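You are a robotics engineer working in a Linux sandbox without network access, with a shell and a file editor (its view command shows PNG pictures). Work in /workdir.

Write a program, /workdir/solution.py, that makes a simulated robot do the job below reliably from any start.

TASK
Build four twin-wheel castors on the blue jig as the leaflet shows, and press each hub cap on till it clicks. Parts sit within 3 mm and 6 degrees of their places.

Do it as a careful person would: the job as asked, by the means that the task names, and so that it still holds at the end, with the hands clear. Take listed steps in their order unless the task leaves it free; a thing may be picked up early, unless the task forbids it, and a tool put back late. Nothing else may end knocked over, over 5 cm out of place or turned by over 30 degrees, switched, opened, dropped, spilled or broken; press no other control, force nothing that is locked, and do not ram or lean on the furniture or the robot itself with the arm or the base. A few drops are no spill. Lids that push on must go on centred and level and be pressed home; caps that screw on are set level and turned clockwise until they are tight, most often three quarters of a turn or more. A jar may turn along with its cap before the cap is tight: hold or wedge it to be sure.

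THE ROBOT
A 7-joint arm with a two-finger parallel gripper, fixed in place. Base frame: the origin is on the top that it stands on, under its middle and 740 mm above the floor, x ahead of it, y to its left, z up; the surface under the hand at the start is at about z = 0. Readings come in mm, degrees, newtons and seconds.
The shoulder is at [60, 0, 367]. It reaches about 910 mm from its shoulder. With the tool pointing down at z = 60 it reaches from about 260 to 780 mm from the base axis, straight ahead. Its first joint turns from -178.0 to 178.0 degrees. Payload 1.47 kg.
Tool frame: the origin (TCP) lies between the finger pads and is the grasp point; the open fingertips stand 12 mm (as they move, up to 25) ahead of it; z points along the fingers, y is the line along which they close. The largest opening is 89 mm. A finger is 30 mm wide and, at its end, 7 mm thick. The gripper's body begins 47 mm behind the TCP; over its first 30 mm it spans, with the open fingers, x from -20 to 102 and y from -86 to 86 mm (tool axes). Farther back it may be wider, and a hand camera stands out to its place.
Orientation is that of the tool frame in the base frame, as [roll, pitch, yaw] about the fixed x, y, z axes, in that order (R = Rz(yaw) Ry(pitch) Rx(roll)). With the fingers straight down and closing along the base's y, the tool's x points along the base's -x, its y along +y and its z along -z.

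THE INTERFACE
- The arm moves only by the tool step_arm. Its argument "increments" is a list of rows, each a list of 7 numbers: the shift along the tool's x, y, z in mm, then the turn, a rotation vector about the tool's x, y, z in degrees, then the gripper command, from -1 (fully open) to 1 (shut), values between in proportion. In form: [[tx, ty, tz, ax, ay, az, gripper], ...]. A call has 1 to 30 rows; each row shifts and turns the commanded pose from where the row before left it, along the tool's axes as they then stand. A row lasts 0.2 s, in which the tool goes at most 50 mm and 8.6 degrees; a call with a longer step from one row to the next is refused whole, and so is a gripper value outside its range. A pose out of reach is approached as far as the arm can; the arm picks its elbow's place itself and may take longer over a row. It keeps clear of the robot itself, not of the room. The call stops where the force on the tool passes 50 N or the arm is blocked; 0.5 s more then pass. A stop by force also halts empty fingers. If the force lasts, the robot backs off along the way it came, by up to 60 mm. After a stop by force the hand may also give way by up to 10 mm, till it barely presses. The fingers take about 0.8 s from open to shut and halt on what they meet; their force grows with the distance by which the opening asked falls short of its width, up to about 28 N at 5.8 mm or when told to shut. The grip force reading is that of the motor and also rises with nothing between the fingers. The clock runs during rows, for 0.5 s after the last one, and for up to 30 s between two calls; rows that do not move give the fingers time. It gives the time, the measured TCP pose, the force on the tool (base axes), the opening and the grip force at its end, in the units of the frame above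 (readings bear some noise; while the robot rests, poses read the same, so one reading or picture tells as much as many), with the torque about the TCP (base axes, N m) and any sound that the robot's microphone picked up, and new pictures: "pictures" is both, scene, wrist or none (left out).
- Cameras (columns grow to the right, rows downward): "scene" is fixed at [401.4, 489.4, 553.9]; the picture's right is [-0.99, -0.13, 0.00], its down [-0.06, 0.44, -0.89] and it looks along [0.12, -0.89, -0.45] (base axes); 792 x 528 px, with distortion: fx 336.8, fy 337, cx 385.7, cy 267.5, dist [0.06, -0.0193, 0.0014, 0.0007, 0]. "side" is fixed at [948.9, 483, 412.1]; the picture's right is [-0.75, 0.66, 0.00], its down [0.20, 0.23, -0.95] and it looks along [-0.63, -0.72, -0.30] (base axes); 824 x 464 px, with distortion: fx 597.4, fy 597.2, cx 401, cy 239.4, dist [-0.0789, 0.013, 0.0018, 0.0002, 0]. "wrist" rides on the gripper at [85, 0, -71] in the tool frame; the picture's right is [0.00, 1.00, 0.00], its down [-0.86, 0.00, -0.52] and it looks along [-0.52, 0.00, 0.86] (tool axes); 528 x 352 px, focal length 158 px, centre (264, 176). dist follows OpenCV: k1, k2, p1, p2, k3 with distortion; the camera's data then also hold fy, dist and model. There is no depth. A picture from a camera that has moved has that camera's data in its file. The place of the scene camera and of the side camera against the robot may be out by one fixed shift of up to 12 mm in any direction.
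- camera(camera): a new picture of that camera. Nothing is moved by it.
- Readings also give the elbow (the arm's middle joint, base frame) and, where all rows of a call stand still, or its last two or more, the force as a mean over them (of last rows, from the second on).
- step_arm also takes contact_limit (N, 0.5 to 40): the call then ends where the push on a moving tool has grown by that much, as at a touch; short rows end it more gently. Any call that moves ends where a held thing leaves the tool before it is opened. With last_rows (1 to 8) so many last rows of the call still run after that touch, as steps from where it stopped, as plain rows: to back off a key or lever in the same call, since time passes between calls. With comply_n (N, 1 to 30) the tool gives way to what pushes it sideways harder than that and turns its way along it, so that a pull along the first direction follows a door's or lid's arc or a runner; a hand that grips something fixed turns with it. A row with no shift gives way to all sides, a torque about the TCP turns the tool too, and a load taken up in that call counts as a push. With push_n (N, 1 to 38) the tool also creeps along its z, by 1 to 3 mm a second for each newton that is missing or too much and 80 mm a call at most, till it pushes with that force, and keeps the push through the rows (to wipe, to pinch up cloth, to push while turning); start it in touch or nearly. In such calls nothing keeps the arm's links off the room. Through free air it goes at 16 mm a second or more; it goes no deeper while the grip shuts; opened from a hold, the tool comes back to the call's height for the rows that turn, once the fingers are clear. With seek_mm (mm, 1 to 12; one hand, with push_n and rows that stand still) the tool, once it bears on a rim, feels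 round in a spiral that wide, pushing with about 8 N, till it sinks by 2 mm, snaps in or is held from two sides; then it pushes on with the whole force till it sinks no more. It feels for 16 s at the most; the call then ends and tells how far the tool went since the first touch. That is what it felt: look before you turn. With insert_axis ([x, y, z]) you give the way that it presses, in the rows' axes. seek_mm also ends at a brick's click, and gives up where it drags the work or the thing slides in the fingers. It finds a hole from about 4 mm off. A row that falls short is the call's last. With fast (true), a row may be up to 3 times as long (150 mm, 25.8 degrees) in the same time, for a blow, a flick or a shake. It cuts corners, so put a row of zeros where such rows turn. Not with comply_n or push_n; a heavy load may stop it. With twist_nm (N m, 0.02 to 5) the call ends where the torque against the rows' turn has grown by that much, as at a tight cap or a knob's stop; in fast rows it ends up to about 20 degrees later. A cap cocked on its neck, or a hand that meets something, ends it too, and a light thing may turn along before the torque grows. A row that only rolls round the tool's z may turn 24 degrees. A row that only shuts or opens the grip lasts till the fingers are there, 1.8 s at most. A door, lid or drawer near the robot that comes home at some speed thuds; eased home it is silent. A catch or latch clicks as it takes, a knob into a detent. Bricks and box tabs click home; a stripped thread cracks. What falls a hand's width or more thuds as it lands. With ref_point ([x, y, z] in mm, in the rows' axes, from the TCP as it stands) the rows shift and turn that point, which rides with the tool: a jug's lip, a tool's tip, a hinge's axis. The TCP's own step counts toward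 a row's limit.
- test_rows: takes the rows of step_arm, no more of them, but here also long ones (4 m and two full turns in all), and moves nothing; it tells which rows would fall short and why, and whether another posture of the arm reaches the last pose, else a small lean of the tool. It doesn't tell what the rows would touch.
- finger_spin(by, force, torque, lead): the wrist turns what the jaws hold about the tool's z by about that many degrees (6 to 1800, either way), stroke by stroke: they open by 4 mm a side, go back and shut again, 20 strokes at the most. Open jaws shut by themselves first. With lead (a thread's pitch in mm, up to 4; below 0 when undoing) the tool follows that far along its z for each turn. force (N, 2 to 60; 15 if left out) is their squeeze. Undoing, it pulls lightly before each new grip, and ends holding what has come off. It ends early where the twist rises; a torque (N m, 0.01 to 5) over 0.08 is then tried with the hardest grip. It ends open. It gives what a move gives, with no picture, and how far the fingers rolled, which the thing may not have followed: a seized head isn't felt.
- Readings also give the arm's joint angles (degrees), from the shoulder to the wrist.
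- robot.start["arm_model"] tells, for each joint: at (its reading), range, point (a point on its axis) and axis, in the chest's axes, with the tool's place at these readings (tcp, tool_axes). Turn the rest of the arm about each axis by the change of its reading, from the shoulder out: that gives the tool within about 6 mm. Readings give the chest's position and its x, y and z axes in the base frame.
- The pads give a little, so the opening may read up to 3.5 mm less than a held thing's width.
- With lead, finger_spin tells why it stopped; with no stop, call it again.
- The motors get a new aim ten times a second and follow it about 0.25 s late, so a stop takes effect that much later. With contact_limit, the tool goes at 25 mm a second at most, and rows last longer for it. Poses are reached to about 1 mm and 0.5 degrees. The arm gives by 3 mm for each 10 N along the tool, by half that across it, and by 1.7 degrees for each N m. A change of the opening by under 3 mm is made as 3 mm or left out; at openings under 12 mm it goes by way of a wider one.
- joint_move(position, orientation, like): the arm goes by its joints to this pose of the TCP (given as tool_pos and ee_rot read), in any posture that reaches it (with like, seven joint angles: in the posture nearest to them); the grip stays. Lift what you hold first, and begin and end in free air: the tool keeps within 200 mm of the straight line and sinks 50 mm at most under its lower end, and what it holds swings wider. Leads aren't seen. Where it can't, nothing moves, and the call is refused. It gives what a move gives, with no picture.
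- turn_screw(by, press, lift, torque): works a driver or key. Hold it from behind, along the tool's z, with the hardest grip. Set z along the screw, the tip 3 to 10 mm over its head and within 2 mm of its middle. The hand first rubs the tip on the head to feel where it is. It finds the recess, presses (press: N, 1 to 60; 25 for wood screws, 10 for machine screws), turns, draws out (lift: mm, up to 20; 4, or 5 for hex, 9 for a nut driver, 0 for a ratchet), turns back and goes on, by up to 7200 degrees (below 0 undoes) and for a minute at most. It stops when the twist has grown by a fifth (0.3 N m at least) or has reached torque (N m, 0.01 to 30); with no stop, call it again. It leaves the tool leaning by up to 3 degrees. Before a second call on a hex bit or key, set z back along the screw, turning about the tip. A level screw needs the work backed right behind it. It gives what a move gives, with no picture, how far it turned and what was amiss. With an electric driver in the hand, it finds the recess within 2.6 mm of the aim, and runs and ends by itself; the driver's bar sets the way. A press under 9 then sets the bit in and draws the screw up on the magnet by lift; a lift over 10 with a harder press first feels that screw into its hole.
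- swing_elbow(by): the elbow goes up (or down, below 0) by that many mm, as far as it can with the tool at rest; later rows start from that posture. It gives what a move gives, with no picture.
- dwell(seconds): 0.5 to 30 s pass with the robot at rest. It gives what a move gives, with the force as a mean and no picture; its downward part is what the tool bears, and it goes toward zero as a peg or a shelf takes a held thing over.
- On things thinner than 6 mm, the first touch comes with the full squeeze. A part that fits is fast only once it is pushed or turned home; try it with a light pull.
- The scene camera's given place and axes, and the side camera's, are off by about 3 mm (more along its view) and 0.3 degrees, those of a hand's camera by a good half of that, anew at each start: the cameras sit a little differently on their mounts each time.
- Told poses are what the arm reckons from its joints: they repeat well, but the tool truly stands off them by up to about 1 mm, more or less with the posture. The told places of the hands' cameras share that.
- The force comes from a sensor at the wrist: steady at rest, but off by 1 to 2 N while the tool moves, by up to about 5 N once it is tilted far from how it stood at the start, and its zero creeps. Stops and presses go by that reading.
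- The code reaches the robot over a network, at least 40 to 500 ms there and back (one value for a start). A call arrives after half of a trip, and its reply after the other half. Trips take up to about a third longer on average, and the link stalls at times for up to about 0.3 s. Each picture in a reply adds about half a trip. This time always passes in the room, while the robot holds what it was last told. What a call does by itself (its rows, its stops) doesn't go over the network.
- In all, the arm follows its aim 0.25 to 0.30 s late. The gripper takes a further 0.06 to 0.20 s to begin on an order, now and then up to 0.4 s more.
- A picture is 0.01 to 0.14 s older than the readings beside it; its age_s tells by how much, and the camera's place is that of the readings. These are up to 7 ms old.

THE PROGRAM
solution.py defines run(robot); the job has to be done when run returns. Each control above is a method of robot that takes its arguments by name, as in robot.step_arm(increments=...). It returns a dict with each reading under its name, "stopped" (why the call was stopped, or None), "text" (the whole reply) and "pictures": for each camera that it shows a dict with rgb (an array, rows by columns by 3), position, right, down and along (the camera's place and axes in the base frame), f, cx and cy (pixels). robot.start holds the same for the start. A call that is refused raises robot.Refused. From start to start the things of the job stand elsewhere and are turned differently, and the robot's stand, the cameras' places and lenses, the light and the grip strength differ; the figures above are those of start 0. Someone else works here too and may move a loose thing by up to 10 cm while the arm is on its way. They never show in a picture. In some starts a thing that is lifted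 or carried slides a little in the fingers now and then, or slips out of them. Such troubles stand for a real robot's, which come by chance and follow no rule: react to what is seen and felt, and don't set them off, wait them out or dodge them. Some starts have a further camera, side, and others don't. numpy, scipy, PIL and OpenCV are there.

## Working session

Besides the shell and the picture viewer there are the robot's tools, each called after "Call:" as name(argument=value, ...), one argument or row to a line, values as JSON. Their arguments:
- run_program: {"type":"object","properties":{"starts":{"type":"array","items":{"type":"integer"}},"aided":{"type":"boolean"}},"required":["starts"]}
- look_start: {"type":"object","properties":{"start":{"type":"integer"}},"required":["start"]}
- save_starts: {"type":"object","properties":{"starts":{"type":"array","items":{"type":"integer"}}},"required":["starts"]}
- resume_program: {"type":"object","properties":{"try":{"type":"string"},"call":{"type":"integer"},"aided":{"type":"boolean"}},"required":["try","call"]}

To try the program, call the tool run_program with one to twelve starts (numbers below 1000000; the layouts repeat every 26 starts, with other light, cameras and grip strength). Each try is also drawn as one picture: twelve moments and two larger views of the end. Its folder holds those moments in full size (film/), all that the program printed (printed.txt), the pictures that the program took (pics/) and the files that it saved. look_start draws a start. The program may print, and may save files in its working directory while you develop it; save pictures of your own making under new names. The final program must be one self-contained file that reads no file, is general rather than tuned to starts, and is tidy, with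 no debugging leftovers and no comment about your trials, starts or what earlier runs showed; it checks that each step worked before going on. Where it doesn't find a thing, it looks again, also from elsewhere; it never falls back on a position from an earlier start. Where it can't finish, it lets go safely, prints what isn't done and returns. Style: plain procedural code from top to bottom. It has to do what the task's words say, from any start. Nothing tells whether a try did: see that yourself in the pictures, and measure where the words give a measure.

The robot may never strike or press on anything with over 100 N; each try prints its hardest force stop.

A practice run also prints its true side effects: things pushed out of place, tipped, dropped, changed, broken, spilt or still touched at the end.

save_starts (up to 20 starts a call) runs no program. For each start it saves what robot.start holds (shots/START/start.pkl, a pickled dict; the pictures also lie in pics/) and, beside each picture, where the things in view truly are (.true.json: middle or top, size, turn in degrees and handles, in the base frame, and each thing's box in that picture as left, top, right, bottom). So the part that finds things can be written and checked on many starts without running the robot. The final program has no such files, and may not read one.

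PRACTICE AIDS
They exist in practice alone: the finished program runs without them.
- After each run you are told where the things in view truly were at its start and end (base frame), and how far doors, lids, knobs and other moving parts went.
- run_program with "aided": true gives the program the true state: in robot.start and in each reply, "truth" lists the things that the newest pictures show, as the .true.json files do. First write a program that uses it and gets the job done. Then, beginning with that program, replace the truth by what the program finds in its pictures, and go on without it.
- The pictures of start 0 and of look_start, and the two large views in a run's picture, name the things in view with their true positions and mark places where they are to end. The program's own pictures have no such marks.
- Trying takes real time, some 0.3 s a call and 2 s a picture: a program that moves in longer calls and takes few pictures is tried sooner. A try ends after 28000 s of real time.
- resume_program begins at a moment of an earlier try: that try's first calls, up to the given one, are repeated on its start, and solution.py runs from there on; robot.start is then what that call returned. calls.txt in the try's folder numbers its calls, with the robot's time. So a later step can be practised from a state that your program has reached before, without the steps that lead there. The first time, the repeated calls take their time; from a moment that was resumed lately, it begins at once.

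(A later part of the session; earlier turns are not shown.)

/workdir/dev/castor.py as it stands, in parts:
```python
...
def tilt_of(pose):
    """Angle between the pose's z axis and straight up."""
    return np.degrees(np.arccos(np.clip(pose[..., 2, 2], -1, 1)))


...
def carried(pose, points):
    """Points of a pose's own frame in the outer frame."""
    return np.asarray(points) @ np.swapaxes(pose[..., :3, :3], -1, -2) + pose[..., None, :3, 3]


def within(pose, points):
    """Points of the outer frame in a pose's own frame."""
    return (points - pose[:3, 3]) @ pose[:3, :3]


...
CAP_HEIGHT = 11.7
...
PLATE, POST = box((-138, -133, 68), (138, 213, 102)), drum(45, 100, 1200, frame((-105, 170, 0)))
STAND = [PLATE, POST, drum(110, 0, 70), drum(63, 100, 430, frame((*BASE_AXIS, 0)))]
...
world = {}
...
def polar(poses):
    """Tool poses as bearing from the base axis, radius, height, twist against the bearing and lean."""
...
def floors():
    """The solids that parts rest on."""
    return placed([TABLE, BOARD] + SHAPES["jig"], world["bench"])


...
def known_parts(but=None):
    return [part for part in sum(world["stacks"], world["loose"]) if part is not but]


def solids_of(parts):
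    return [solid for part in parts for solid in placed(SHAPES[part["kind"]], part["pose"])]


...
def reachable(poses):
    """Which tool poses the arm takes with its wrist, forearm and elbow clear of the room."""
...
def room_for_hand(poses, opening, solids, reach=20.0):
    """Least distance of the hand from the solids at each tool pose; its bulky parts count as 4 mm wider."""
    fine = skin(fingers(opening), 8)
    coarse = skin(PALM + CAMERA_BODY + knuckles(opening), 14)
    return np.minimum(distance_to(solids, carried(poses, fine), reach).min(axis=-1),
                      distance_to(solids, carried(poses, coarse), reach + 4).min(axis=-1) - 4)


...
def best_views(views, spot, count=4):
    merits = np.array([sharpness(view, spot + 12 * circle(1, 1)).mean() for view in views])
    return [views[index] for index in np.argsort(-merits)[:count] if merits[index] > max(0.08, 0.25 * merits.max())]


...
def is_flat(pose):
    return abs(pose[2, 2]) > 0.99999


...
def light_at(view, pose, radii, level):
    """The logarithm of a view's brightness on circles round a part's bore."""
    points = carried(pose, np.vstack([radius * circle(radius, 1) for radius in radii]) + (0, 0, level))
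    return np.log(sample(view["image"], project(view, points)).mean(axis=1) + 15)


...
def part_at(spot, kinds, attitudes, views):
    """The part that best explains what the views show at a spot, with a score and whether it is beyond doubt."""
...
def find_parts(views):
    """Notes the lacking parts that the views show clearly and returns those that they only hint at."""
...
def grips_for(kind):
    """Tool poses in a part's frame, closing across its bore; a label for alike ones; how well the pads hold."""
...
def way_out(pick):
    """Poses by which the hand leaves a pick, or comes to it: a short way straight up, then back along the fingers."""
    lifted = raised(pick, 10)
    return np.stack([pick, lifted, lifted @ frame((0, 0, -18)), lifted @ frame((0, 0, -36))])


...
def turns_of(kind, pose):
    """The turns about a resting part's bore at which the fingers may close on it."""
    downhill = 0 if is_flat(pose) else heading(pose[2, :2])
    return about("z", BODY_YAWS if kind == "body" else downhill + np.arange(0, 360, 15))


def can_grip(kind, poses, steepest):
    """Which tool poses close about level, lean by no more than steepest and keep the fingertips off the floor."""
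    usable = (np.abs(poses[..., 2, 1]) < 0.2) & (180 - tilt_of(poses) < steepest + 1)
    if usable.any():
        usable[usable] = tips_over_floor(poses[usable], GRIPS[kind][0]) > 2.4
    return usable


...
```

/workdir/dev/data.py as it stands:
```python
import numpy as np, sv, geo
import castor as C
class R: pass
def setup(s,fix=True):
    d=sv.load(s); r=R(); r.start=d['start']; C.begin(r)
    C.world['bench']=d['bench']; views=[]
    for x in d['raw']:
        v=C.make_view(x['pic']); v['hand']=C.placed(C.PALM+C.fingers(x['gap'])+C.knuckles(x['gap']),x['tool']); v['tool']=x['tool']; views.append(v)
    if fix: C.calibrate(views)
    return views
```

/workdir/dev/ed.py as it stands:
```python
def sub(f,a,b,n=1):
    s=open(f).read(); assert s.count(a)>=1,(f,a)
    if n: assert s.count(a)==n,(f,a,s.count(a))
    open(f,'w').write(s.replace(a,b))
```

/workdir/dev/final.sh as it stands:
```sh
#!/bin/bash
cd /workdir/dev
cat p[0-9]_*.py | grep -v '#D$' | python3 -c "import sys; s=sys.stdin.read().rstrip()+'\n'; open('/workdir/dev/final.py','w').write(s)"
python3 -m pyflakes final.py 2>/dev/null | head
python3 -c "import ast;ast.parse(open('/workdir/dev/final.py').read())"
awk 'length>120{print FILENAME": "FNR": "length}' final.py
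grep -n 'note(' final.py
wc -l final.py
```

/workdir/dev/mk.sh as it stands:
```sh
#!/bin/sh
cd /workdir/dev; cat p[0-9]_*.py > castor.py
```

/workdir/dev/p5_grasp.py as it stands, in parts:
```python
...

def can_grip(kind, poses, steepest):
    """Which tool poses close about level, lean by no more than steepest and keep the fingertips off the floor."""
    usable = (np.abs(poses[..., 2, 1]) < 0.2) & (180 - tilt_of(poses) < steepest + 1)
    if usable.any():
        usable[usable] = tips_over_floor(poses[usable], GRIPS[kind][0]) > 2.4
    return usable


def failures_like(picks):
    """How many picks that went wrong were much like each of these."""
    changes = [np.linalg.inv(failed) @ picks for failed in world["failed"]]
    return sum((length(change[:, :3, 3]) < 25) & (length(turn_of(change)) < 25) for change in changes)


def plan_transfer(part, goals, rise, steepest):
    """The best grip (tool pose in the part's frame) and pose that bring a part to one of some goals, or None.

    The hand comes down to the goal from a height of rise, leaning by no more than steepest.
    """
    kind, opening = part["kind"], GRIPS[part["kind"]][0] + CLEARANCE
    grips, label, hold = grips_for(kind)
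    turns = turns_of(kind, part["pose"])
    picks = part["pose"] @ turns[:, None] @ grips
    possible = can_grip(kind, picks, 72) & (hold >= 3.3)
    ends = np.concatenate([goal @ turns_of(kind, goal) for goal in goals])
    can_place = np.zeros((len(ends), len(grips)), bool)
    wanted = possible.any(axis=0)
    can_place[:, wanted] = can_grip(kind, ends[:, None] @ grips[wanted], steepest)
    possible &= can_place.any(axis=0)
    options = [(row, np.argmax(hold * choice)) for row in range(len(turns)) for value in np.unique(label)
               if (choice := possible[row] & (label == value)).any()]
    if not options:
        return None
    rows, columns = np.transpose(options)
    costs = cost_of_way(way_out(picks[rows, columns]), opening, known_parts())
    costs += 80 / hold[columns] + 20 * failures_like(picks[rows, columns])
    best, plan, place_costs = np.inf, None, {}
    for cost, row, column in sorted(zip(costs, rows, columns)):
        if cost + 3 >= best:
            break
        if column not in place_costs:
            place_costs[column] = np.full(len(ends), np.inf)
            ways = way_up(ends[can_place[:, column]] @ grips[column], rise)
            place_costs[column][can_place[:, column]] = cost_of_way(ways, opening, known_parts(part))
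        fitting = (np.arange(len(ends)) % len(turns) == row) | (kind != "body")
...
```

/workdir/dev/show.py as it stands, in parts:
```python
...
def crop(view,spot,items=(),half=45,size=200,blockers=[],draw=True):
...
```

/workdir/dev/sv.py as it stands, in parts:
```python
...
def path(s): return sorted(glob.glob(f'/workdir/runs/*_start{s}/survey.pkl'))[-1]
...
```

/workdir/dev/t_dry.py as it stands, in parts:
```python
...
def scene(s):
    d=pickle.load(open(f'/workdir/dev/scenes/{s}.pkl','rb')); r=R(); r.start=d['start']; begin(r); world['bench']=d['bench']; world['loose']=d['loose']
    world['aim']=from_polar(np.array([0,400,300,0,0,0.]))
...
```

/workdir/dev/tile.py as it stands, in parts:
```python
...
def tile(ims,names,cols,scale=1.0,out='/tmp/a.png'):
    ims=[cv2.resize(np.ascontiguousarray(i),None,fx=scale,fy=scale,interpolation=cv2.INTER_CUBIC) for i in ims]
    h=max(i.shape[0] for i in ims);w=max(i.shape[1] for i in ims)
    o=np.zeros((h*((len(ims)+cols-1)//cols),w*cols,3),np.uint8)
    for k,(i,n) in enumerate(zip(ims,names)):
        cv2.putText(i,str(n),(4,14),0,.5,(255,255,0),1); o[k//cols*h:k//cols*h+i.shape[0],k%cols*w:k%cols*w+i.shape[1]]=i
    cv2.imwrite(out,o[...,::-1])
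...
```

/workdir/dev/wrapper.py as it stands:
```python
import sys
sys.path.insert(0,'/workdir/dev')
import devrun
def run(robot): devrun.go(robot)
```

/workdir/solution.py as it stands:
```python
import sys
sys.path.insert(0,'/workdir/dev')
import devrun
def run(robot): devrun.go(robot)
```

View /tmp/a.png

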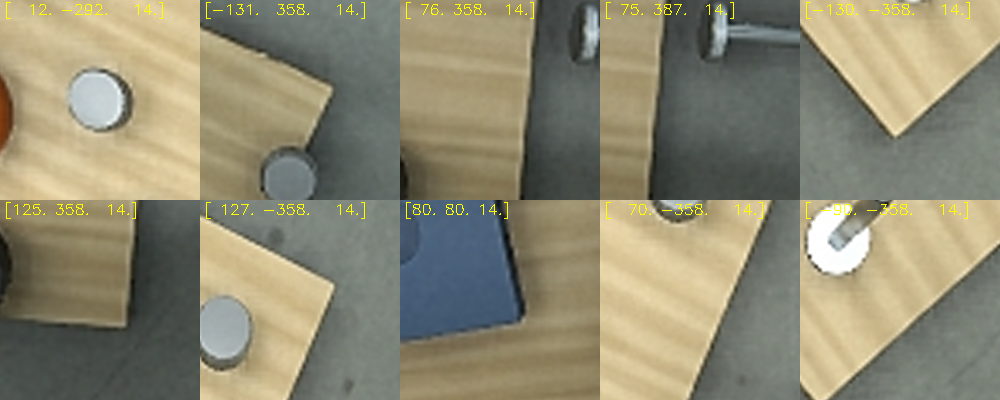

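```bash
cd /workdir/dev; cat > t_c5.py <<'EOF'
from castor import *
import data, geo, sys, show, tile
np.set_printoptions(suppress=True,linewidth=200)
s=25
views=data.setup(s); D=find_parts(views)
for p in D+world['loose']: print(p['kind'],round(p['score'],2),p['sure'],round(tilt_of(p['pose'])),within(world['bench'],p['pose'][:3,3]).round())
spot=carried(world['bench'],[[12,-292,14]])[0]
p=part_at(spot,['cap','pin'],['upright'],views); vs=best_views(views,spot); print(p, [light_at(v,p['pose'],(0.5,2,4,6,8),CAP_HEIGHT).std() for v in vs])
tile.tile([show.crop(v,spot,[('cap',p['pose'])],half=40,size=300) for v in vs],range(4),4)
EOF
OMP_NUM_THREADS=1 python3 t_c5.py
```

```text
wheel 0.24 False 0 [114. 348.  -0.]
body 0.21 False 180 [ 114. -345.   18.]
cap 0.66 False 0 [  11. -292.    9.]
cap 0.24 False 0 [ 78. 387.   0.]
pin 0.52 False 99 [ 48. 386.  13.]
pin 0.35 False 99 [-137. -371.   21.]
pin 0.28 False 99 [86. 79. 38.]
pin 0.24 False 99 [ 58. 373.  20.]
pin 0.24 False 99 [ 10. 373.  20.]
pin 0.22 False 99 [  52. -373.   20.]
pin 0.21 False 99 [ 90. -87.  37.]
pin 0.2 False 99 [-117. -357.   21.]
wheel 0.83 True 0 [-15. 155.   9.]
wheel 0.82 True 0 [ -15. -237.    9.]
wheel 0.82 True 0 [ -95. -237.    9.]
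wheel 0.82 True 0 [ -95. -155.    9.]
wheel 0.82 True 0 [ -0. 278.   9.]
wheel 0.81 True 0 [-110.  152.    9.]
wheel 0.79 True 0 [ -15. -155.    9.]
wheel 0.77 True 15 [-14. 377.   6.]
body 0.76 True 0 [  66. -243.    9.]
body 0.76 True 0 [ 66. 155.   9.]
body 0.73 True 0 [116. 299.   9.]
body 0.72 True 0 [  86. -136.    9.]
cap 0.72 True 0 [ 104. -335.    9.]
cap 0.68 True 0 [ 14. 208.   9.]
pin 0.67 True 0 [-116.  296.    9.]
pin 0.66 True 0 [ -95. -325.    9.]
pin 0.65 True 0 [ -35. -325.    9.]
cap 0.64 True 0 [-99. 368.   9.]
{'kind': 'cap', 'pose': array([[   1.        ,    0.        ,   -0.        ,  291.05698002],
       [  -0.        ,    1.        ,    0.        , -121.75868479],
       [   0.        ,   -0.        ,    1.        ,    9.        ],
       [   0.        ,    0.        ,    0.        ,    1.        ]]), 'score': np.float64(0.6560114946324619), 'sure': np.False_} [np.float32(0.023023862), np.float32(0.5185026)]
```

View /tmp/a.png

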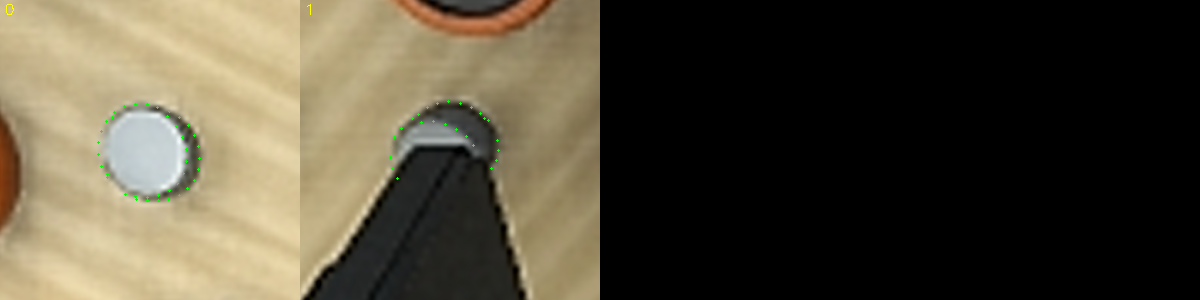

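```bash
cd /workdir/dev; OMP_NUM_THREADS=1 python3 mkscenes.py 0 25; OMP_NUM_THREADS=1 timeout 560 python3 t_dry.py 6 13 18 10 2 17
```

```text
0 | doubt cap 0.67 t0| doubt pin 0.54 t0 lacking [0, 0, 0, 0]
25 | lying [328.0, 586.0, 8.0] yaw -8.0 fit 90 sc 0.52 e 1.0 r 645 dir 24| doubt cap 0.66 t0 lacking [0, 0, 0, 0]
6 10s
  wheel 3 NONE [([-145.0, -128.0, 7.0], 16)]
  stage cap [123. 370.   8.] t44 [44, -10, 10] -> [ 40. 320.  15.] t30 [-3, 0, 0] cost 29
13 10s
  stage wheel [-143.  153.    8.] t18 [-138, -9, 24] -> [-220.  -20.   13.] t30 [0, 0, -10] cost 43
18 16s
  stage pin [105. 388.  13.] t99 [73, -37, 12] -> [-240. -220.    3.] t15 [2, 2, -45] cost 72
  stage pin [ 54. 397.  13.] t99 [71, -37, 13] -> [-240. -220.    3.] t15 [2, 2, -45] cost 72
  stage wheel [-145.  168.    7.] t17 [40, -16, 32] -> [-200. -120.   12.] t30 [-3, 1, 20] cost 47
  stage cap [  6. 372.   7.] t39 [-103, 10, -2] -> [ 40. 320.  15.] t30 [2, -1, 20] cost 36
10 14s
  stage cap [-147.  232.   12.] t95 [-77, -14, -3] -> [-80. 200.  15.] t30 [61, -44, 24] cost 53
  stage cap [ 15. 371.   6.] t31 [18, 12, -38] -> [-220.  220.    6.] t30 [2, 1, -40] cost 64
  stage cap [ 141. -322.    7.] t45 [-2, 0, 15] -> [-220.   20.    6.] t30 [3, 0, 0] cost 40
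  stage cap [ -11. -369.    9.] t52 [-77, 21, 5] -> [  40. -320.   15.] t30 [-2, 0, 0] cost 30
2 14s
  stage pin [-160.  354.   13.] t99 [-83, -49, -6] -> [-280.  -20.    3.] t15 [0, 0, 35] cost 69
  stage cap [140. 361.   8.] t44 [-52, -22, -31] -> [-220.  240.    6.] t30 [6, 5, -50] cost 74
17 10s
  stage cap [ 134. -372.    7.] t38 [-37, -1, -1] -> [-200. -420.    6.] t30 [-2, 0, -10] cost 25
```

```bash
cd /workdir/dev; cat > t_w6.py <<'EOF'
from t_dry import *
scene(6)
w=[p for p in world['loose'] if p['kind']=='wheel' and not is_flat(p['pose'])][0]
print(w['pose'].round(2), world['bench'].round(1))
world['loose']=[p for p in world['loose'] if p['kind'] not in('pin','wheel') or p is w]
kind='wheel'; opening=64
grips,label,hold=grips_for(kind); turns=turns_of(kind,w['pose']); picks=w['pose']@turns[:,None]@grips
ok=can_grip(kind,picks,72)&(hold>=3.3); print(ok.sum(),ok.sum(1))
P=picks[ok]; H=np.broadcast_to(hold,ok.shape)[ok]
r=reachable(P); print('reach',r.sum())
P=P[r];H=H[r]
W=way_out(P); r2=reachable(W[-1]); print('reach out',r2.sum())
for name,sol in (('plate',[PLATE]),('post',[POST]),('drum',STAND[2:3]),('col',STAND[3:]),('parts',solids_of(known_parts())),):
    room=np.min([room_for_hand(s,opening,sol,12) for s in W],axis=0); print(name,(room>2.6).sum(),np.sort(room[r2])[-5:].round(1))
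room=np.min([room_for_hand(s,opening,STAND+solids_of(known_parts()),12) for s in W],axis=0); fl=room_for_hand(P,opening,floors(),5)
for i in np.argsort(-room*r2)[:15]: print(room[i].round(1),fl[i].round(1),r2[i],H[i].round(1),polar(P[i]).round())
EOF
OMP_NUM_THREADS=1 python3 t_w6.py; ls ../shots/6/pics ../runs | head -20
```

```text
[[   0.96   -0.     -0.28  134.14]
 [   0.      1.     -0.   -156.13]
 [   0.28    0.      0.96    6.55]
 [   0.      0.      0.      1.  ]] [[  1.    0.   -0.  279.7]
 [ -0.    1.   -0.  -28.9]
 [  0.    0.    1.   -0. ]
 [  0.    0.    0.    1. ]]
1132 [231  57 109   0   0   0   0   0   0   0 108  61 231  57 109   0   0   0   0   0   0   0 108  61]
reach 519
reach out 241
plate 58 [12. 12. 12. 12. 12.]
post 519 [12 12 12 12 12]
drum 370 [12. 12. 12. 12. 12.]
col 498 [12. 12. 12. 12. 12.]
parts 519 [7.  7.1 7.1 7.1 7.1]
7.0 -31.5 True 7.2 [-62. 177.  32.  63. -57.  29.]
7.0 -12.9 True 9.0 [-63. 175.  30.  64. -48.  24.]
7.0 -34.5 True 9.0 [-62. 177.  29.  63. -56.  29.]
7.0 -11.5 True 9.0 [-62. 176.  32.  63. -48.  24.]
7.0 -34.2 True 9.0 [-62. 177.  29.  63. -56.  29.]
7.0 -11.1 True 9.0 [-62. 176.  32.  63. -48.  24.]
7.0 -32.5 True 7.2 [-63. 176.  31.  63. -57.  28.]
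7.0 -31.1 True 7.2 [-62. 177.  32.  63. -56.  29.]
7.0 -30.5 True 7.2 [-61. 178.  33.  62. -56.  30.]
7.0 -32.8 True 6.7 [-61. 178.  31.  62. -56.  30.]
7.0 -35.5 True 9.0 [-62. 176.  28.  63. -57.  29.]
7.0 -31.8 True 7.2 [-62. 176.  32.  63. -57.  29.]
7.0 -36.7 True 9.4 [-61. 179.  27.  61. -56.  30.]
7.0 -10.2 True 5.2 [-62. 177.  33.  63. -48.  25.]
7.0 -33.5 True 9.0 [-61. 178.  30.  62. -56.  30.]
../runs:
003_start17
004_start3
005_start5
006_start5
007_start18
008_start3
009_start3
010_start0
010_start3
011_start1
011_start10
011_start11
011_start12
011_start13
011_start2
011_start4
011_start5
011_start6
011_start7
```

Call:
look_start(
  start=6,
)

```text
time: 0.0
tool_pos: [335.7, -226.3, 283.9]
ee_rot: [179.9, 0.1, 179.9]
force: [0.0, 0.0, 0.0]
wrist_torque: [0.0, 0.0, 0.0]
finger_gap: 88.8
finger_force: 0.0
joint angles: [-49.2, -19.2, 9.3, 143.5, 3.8, 55.5, 137.5]
elbow: [35.0, 41.1, 661.1]
chest position: [-0.1, -0.2, 367.0]
chest axes: [[1.0, 0.0, 0.0], [0.0, 1.0, 0.0], [0.0, 0.0, 1.0]]
pictures: runs/023_start6/pics/000_scene.png, runs/023_start6/pics/000_wrist.png, runs/023_start6/pics/000_side.png
```

View /workdir/runs/023_start6/pics/000_scene.png

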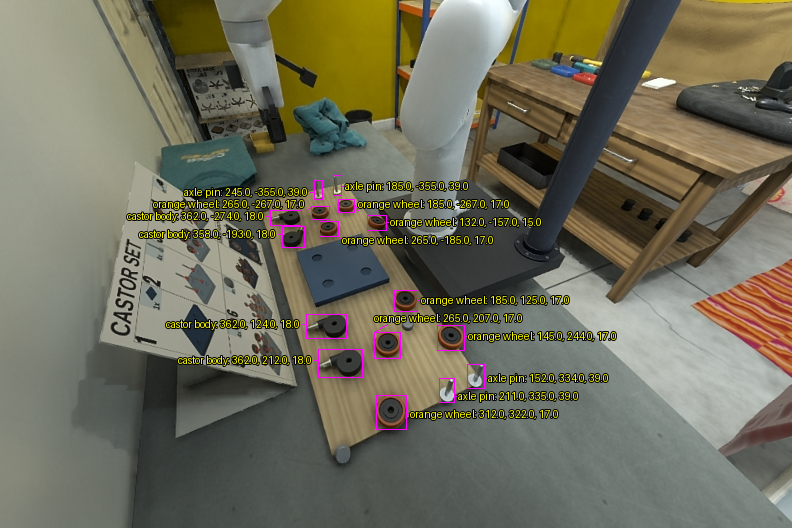

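View /workdir/runs/023_start6/pics/000_side.png

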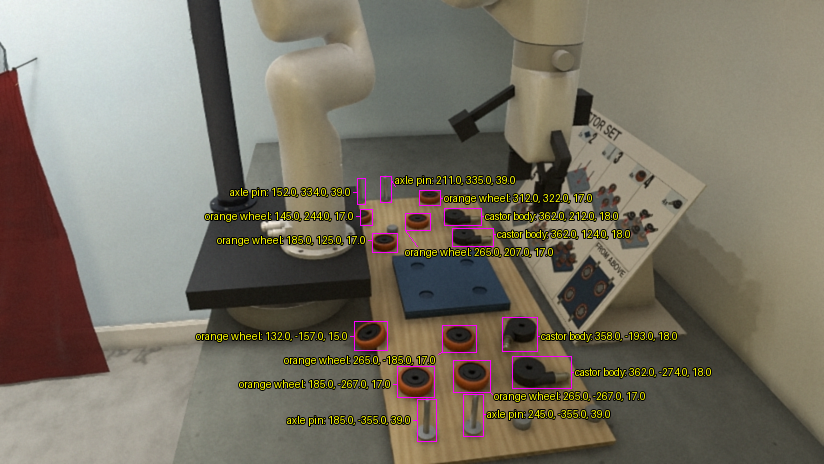

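```bash
cd /workdir/dev; cat > /tmp/e.py <<'EOF'
import sys; sys.path.insert(0,'/workdir/dev')
from ed import sub
sub('p5_grasp.py','''def can_grip(kind, poses, steepest):
    """Which tool poses close about level, lean by no more than steepest and keep the fingertips off the floor."""
    usable = (np.abs(poses[..., 2, 1]) < 0.2) & (180 - tilt_of(poses) < steepest + 1)
''','''def slant_of(poses):
    """How far from level the line is along which the fingers close."""
    return np.degrees(np.arcsin(np.minimum(np.abs(poses[..., 2, 1]), 1)))


def can_grip(kind, poses, steepest, slant):
    """Which tool poses keep within a lean and a slant, with the fingertips off the floor."""
    usable = (slant_of(poses) < slant) & (180 - tilt_of(poses) < steepest + 1)
''')
sub('p5_grasp.py','can_grip(kind, picks, 72)','can_grip(kind, picks, 72, 21)')
sub('p5_grasp.py','grips[wanted], steepest)','grips[wanted], steepest, 11.5)')
sub('p5_grasp.py','''    costs += 80 / hold[columns] + 20 * failures_like(picks[rows, columns])
''','''    costs += 80 / hold[columns] + 20 * failures_like(picks[rows, columns]) + 0.03 * slant_of(picks[rows, columns]) ** 2
''')
EOF
python3 /tmp/e.py; ./mk.sh;  OMP_NUM_THREADS=1 timeout 570 python3 t_dry.py
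```

```text
0 8s
1 11s
  stage cap [138. 373.   7.] t37 [4, -7, -25] -> [-260.   40.    6.] t30 [-4, -2, -30] cost 49
2 15s
  stage pin [-160.  354.   13.] t99 [-83, -49, -6] -> [-280.  -20.    3.] t15 [0, 0, 35] cost 69
  stage cap [140. 361.   8.] t44 [-52, -22, -31] -> [-220.  240.    6.] t30 [6, 5, -50] cost 77
3 10s
  stage cap [-116.  373.    6.] t35 [13, 1, -5] -> [-200.  380.    6.] t30 [2, 0, -10] cost 25
4 10s
  stage pin [ 41. 377.  13.] t99 [22, 0, -1] -> [  29. -485.   13.] t99 [-134, -1, 1] cost 18
  stage pin [  29. -485.   13.] t99 [-135, 28, -27] -> [  80. -420.    3.] t15 [-5, -4, -45] cost 74
5 10s
  stage pin [-28. 385.  13.] t99 [17, -5, 18] -> [-160.  440.    3.] t15 [6, 7, -65] cost 72
6 11s
  stage wheel [-145. -128.    7.] t16 [27, -2, 30] -> [-200. -320.   13.] t30 [-3, 1, 10] cost 56
  stage cap [123. 370.   8.] t44 [44, -10, 10] -> [ 40. 320.  15.] t30 [-3, 0, 0] cost 29
7 9s
8 7s
9 9s
10 14s
  stage cap [-147.  232.   12.] t95 [-77, -14, -3] -> [-80. 200.  15.] t30 [61, -44, 24] cost 53
  stage cap [ 15. 371.   6.] t31 [-8, -16, -11] -> [-220.  220.    6.] t30 [2, 0, -10] cost 52
  stage cap [ 141. -322.    7.] t45 [-2, 0, 15] -> [-220.   20.    6.] t30 [3, 0, 0] cost 40
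  stage cap [ -11. -369.    9.] t52 [-77, 21, 5] -> [  40. -320.   15.] t30 [-2, 0, 0] cost 30
11 9s
12 11s
  stage pin [-167.  279.   13.] t99 [-85, -39, -3] -> [-280.  300.    3.] t15 [-7, 6, 45] cost 72
  stage cap [ 33. 372.   6.] t40 [27, -9, 18] -> [-200.  280.    6.] t30 [3, 0, 10] cost 35
13 8s
14 8s
  cap 3 cost 62 [1, 0, -30] [-6, -3, -30]
15 11s
  stage pin [ 83. 391.  13.] t99 [25, 0, -1] -> [  29. -485.   13.] t99 [-134, -1, 1] cost 18
  stage pin [  29. -485.   13.] t99 [-135, 28, -28] -> [-280.  260.    3.] t15 [52, 38, -25] cost 75
  stage cap [-15. 370.   7.] t44 [21, -5, 13] -> [-200.  280.    6.] t30 [3, 0, 0] cost 29
16 10s
  stage cap [ 141. -325.    7.] t44 [1, 0, 14] -> [  40. -320.   15.] t30 [2, 0, 0] cost 37
17 10s
  stage cap [ 134. -372.    7.] t38 [-37, -1, -1] -> [-200. -420.    6.] t30 [-2, 0, -10] cost 25
18 15s
  stage pin [105. 388.  13.] t99 [73, -37, 12] -> [-240. -220.    3.] t15 [2, 2, -45] cost 72
  stage pin [ 54. 397.  13.] t99 [71, -37, 13] -> [-240. -220.    3.] t15 [2, 2, -45] cost 72
  stage wheel [-145.  168.    7.] t17 [40, -16, 32] -> [-200. -120.   12.] t30 [-3, 1, 20] cost 50
  stage cap [  6. 372.   7.] t39 [-103, 10, -2] -> [ 40. 320.  15.] t30 [2, -1, 20] cost 36
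19 9s
  stage pin [-137.  395.   13.] t99 [8, -3, 19] -> [-260.  380.    3.] t15 [-4, -5, -65] cost 72
20 9s
  stage pin [  30. -388.   13.] t99 [-79, 38, 8] -> [-280.  120.    3.] t15 [0, 0, -45] cost 72
21 13s
  stage pin [  21. -384.   13.] t99 [-43, 27, 28] -> [ 100. -420.    3.] t15 [-7, -6, -45] cost 71
  stage pin [ 99. 388.  13.] t99 [27, 0, -1] -> [-137.  459.   13.] t99 [135, 1, 1] cost 18
  stage pin [-137.  459.   13.] t99 [-45, -35, -35] -> [-240.  280.    3.] t15 [-3, 2, 35] cost 68
22 9s
  stage cap [ 19. 377.   5.] t30 [19, 0, 0] -> [-200.  280.    6.] t30 [2, 0, 0] cost 18
23 12s
  stage pin [  26. -386.   13.] t99 [-78, 38, 8] -> [-280.  180.    3.] t15 [-5, -4, -45] cost 72
  stage pin [ 17. 383.  13.] t99 [23, 8, -19] -> [-93. 207.  22.] t99 [-138, -14, 16] cost 38
  stage pin [-93. 207.  22.] t99 [43, 26, -29] -> [-280.   40.    3.] t15 [-6, 5, 45] cost 71
24 10s
  stage pin [-69. 384.  13.] t99 [13, -4, 18] -> [-280.  380.    3.] t15 [-6, -7, -65] cost 72
25 10s
  stage pin [ 48. 386.  13.] t99 [24, 0, -1] -> [-283.  219.   13.] t99 [-135, -1, 1] cost 18
  stage pin [-283.  219.   13.] t99 [-136, 27, -28] -> [-180.  440.    3.] t15 [4, 3, -45] cost 74
```

```bash
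cd /workdir/dev; ./final.sh >/dev/null; cp final.py ../solution.py
```

```text
(no output)
```

Call:
run_program(
  starts=[33,26],
)

```text
start 33: the program ran to its end; ended at 914 s after 704 calls; force stops 0; side effects: none; picture: runs/024_start33/film.png
truly, at the start (base frame, mm): axle pin middle [541.0, 121.0, 39.0], turned -169.0 degrees; orange wheel middle [295.0, 163.0, 8.0], turned -58.0 degrees; orange wheel middle [417.0, 42.0, 17.0], turned -135.0 degrees; castor body middle [485.0, -27.0, 18.0], turned -135.0 degrees; axle pin middle [21.0, -240.0, 39.0], turned -135.0 degrees; orange wheel middle [163.0, -53.0, 17.0], turned -135.0 degrees; orange wheel middle [181.0, -133.0, 17.0], turned -59.0 degrees; castor body middle [302.0, -245.0, 18.0], turned -139.0 degrees; axle pin middle [477.0, 254.0, 39.0], turned -42.0 degrees; orange wheel middle [419.0, 157.0, 17.0], turned -135.0 degrees; orange wheel middle [475.0, 100.0, 17.0], turned -135.0 degrees; castor body middle [562.0, 38.0, 18.0], turned -55.0 degrees; axle pin middle [64.0, -283.0, 39.0], turned -135.0 degrees; orange wheel middle [83.0, -178.0, 17.0], turned -135.0 degrees; orange wheel middle [140.0, -235.0, 17.0], turned -135.0 degrees; castor body middle [204.0, -316.0, 18.0], turned 52.0 degrees
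truly, at the end (base frame, mm): axle pin middle [319.0, -13.0, 51.0], turned 178.0 degrees; orange wheel middle [320.0, -13.0, 66.0], turned -134.0 degrees; orange wheel middle [319.0, -13.0, 33.0], turned -134.0 degrees; castor body middle [308.0, -1.0, 50.0], turned 46.0 degrees; axle pin middle [319.0, -143.0, 51.0], turned -62.0 degrees; orange wheel middle [319.0, -143.0, 33.0], turned -160.0 degrees; orange wheel middle [253.0, -78.0, 33.0], turned -13.0 degrees; castor body middle [243.0, -66.0, 50.0], turned 45.0 degrees; axle pin middle [383.0, -78.0, 51.0], turned -88.0 degrees; orange wheel middle [384.0, -77.0, 66.0], turned 165.0 degrees; orange wheel middle [384.0, -77.0, 33.0], turned -167.0 degrees; castor body middle [395.0, -89.0, 50.0], turned -135.0 degrees; axle pin middle [253.0, -78.0, 51.0], turned -60.0 degrees; orange wheel middle [319.0, -143.0, 66.0], turned -91.0 degrees; orange wheel middle [253.0, -78.0, 66.0], turned -92.0 degrees; castor body middle [329.0, -155.0, 50.0], turned -137.0 degrees
All four castors are built.

start 26: the program ran to its end; ended at 1205 s after 862 calls; force stops 0; side effects: none; picture: runs/024_start26/film.png
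truly, at the start (base frame, mm): axle pin middle [660.0, -199.0, 39.0], turned 86.0 degrees; orange wheel middle [471.0, -19.0, 8.0], turned -176.0 degrees; orange wheel middle [525.0, -265.0, 17.0], turned 180.0 degrees; castor body middle [524.0, -362.0, 18.0], turned -180.0 degrees; axle pin middle [45.0, -185.0, 39.0], turned 180.0 degrees; orange wheel middle [275.0, -128.0, 14.0], turned -176.0 degrees; orange wheel middle [232.0, -224.0, 17.0], turned 139.0 degrees; castor body middle [214.0, -362.0, 18.0], turned -180.0 degrees; axle pin middle [736.0, -174.0, 39.0], turned -100.0 degrees; orange wheel middle [630.0, -122.0, 13.0], turned -56.0 degrees; orange wheel middle [639.0, -260.0, 17.0], turned 103.0 degrees; castor body middle [612.0, -362.0, 18.0], turned -180.0 degrees; axle pin middle [45.0, -245.0, 39.0], turned 180.0 degrees; orange wheel middle [133.0, -185.0, 17.0], turned 180.0 degrees; orange wheel middle [133.0, -265.0, 17.0], turned 180.0 degrees; castor body middle [126.0, -362.0, 18.0], turned -180.0 degrees
truly, at the end (base frame, mm): axle pin middle [417.0, -234.0, 51.0], turned 67.0 degrees; orange wheel middle [417.0, -234.0, 66.0], turned 108.0 degrees; orange wheel middle [416.0, -234.0, 33.0], turned 178.0 degrees; castor body middle [418.0, -218.0, 50.0], turned -1.0 degrees; axle pin middle [325.0, -326.0, 51.0], turned -135.0 degrees; orange wheel middle [325.0, -234.0, 66.0], turned -162.0 degrees; orange wheel middle [324.0, -235.0, 33.0], turned 141.0 degrees; castor body middle [325.0, -218.0, 50.0], turned -1.0 degrees; axle pin middle [416.0, -326.0, 51.0], turned -131.0 degrees; orange wheel middle [417.0, -326.0, 66.0], turned -55.0 degrees; orange wheel middle [417.0, -326.0, 33.0], turned 89.0 degrees; castor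 body middle [416.0, -342.0, 50.0], turned 179.0 degrees; axle pin middle [324.0, -234.0, 51.0], turned -136.0 degrees; orange wheel middle [325.0, -326.0, 66.0], turned 180.0 degrees; orange wheel middle [325.0, -326.0, 33.0], turned -149.0 degrees; castor body middle [324.0, -342.0, 50.0], turned 179.0 degrees
Setback: the body is no longer where it was.
All four castors are built.
```

View /workdir/runs/024_start26/film.png

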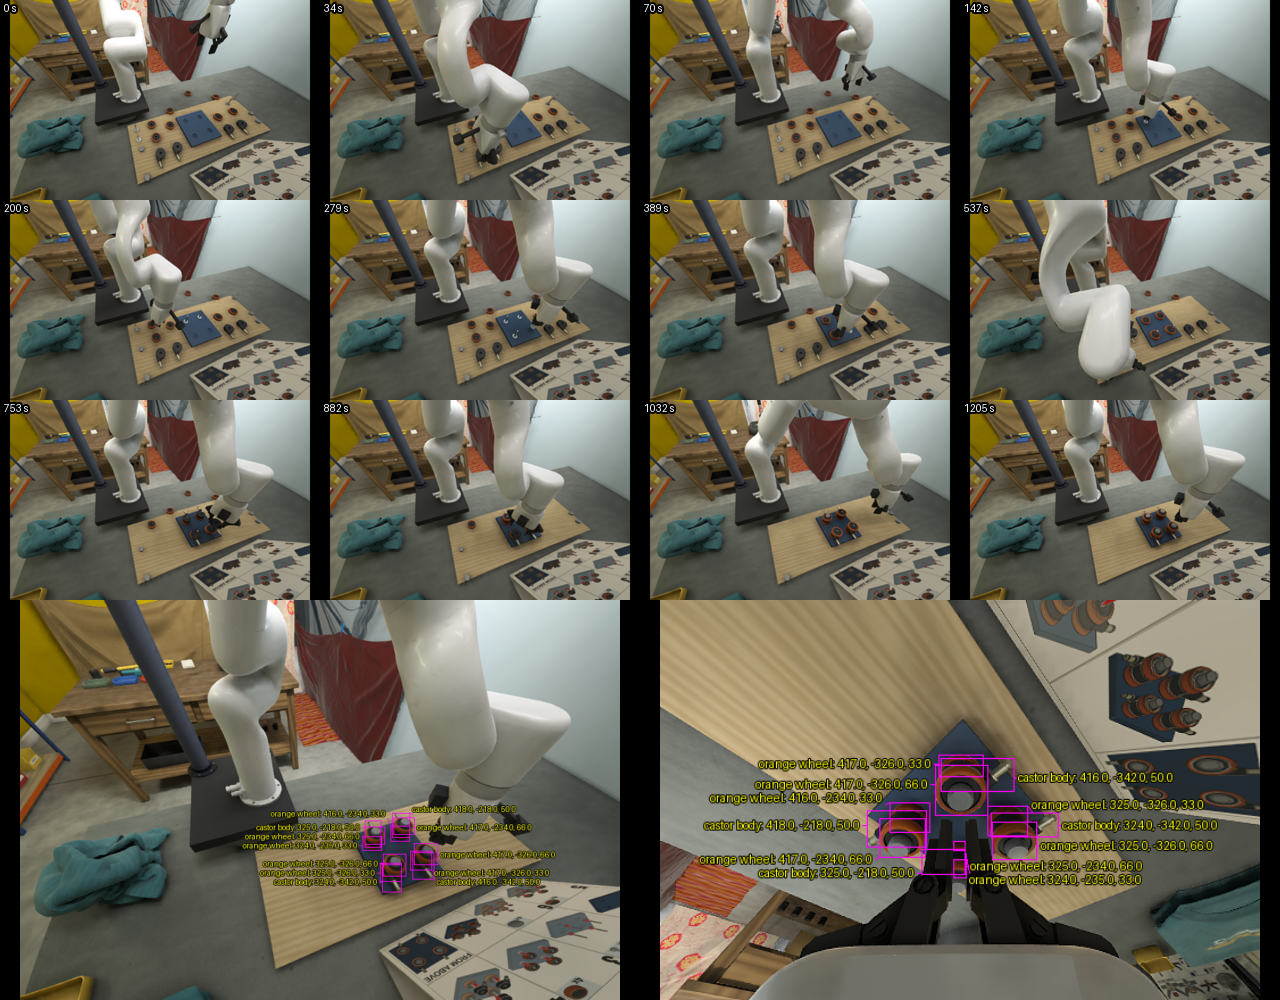

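```bash
ls /workdir/runs/024_start26 /workdir/runs/024_start26/film; cmp /workdir/solution.py /workdir/dev/final.py && echo same; tail -3 /workdir/runs/024_start26/calls.txt | cut -c1-300
```

```text
/workdir/runs/024_start26:
calls.txt
film
film.png
pics
printed.txt
solution.py

/workdir/runs/024_start26/film:
00_0s.png
01_34s.png
02_70s.png
03_142s.png
04_200s.png
05_279s.png
06_389s.png
07_537s.png
08_753s.png
09_882s.png
10_1032s.png
11_1205s.png
same
860 1203.3 s step_arm
861 1204.1 s step_arm
862 1204.9 s step_arm
```

```bash
cd /workdir/dev; cp final.py bak/final_024.py; cp wrapper.py ../solution.py; ./mk.sh
```

```text
(no output)
```

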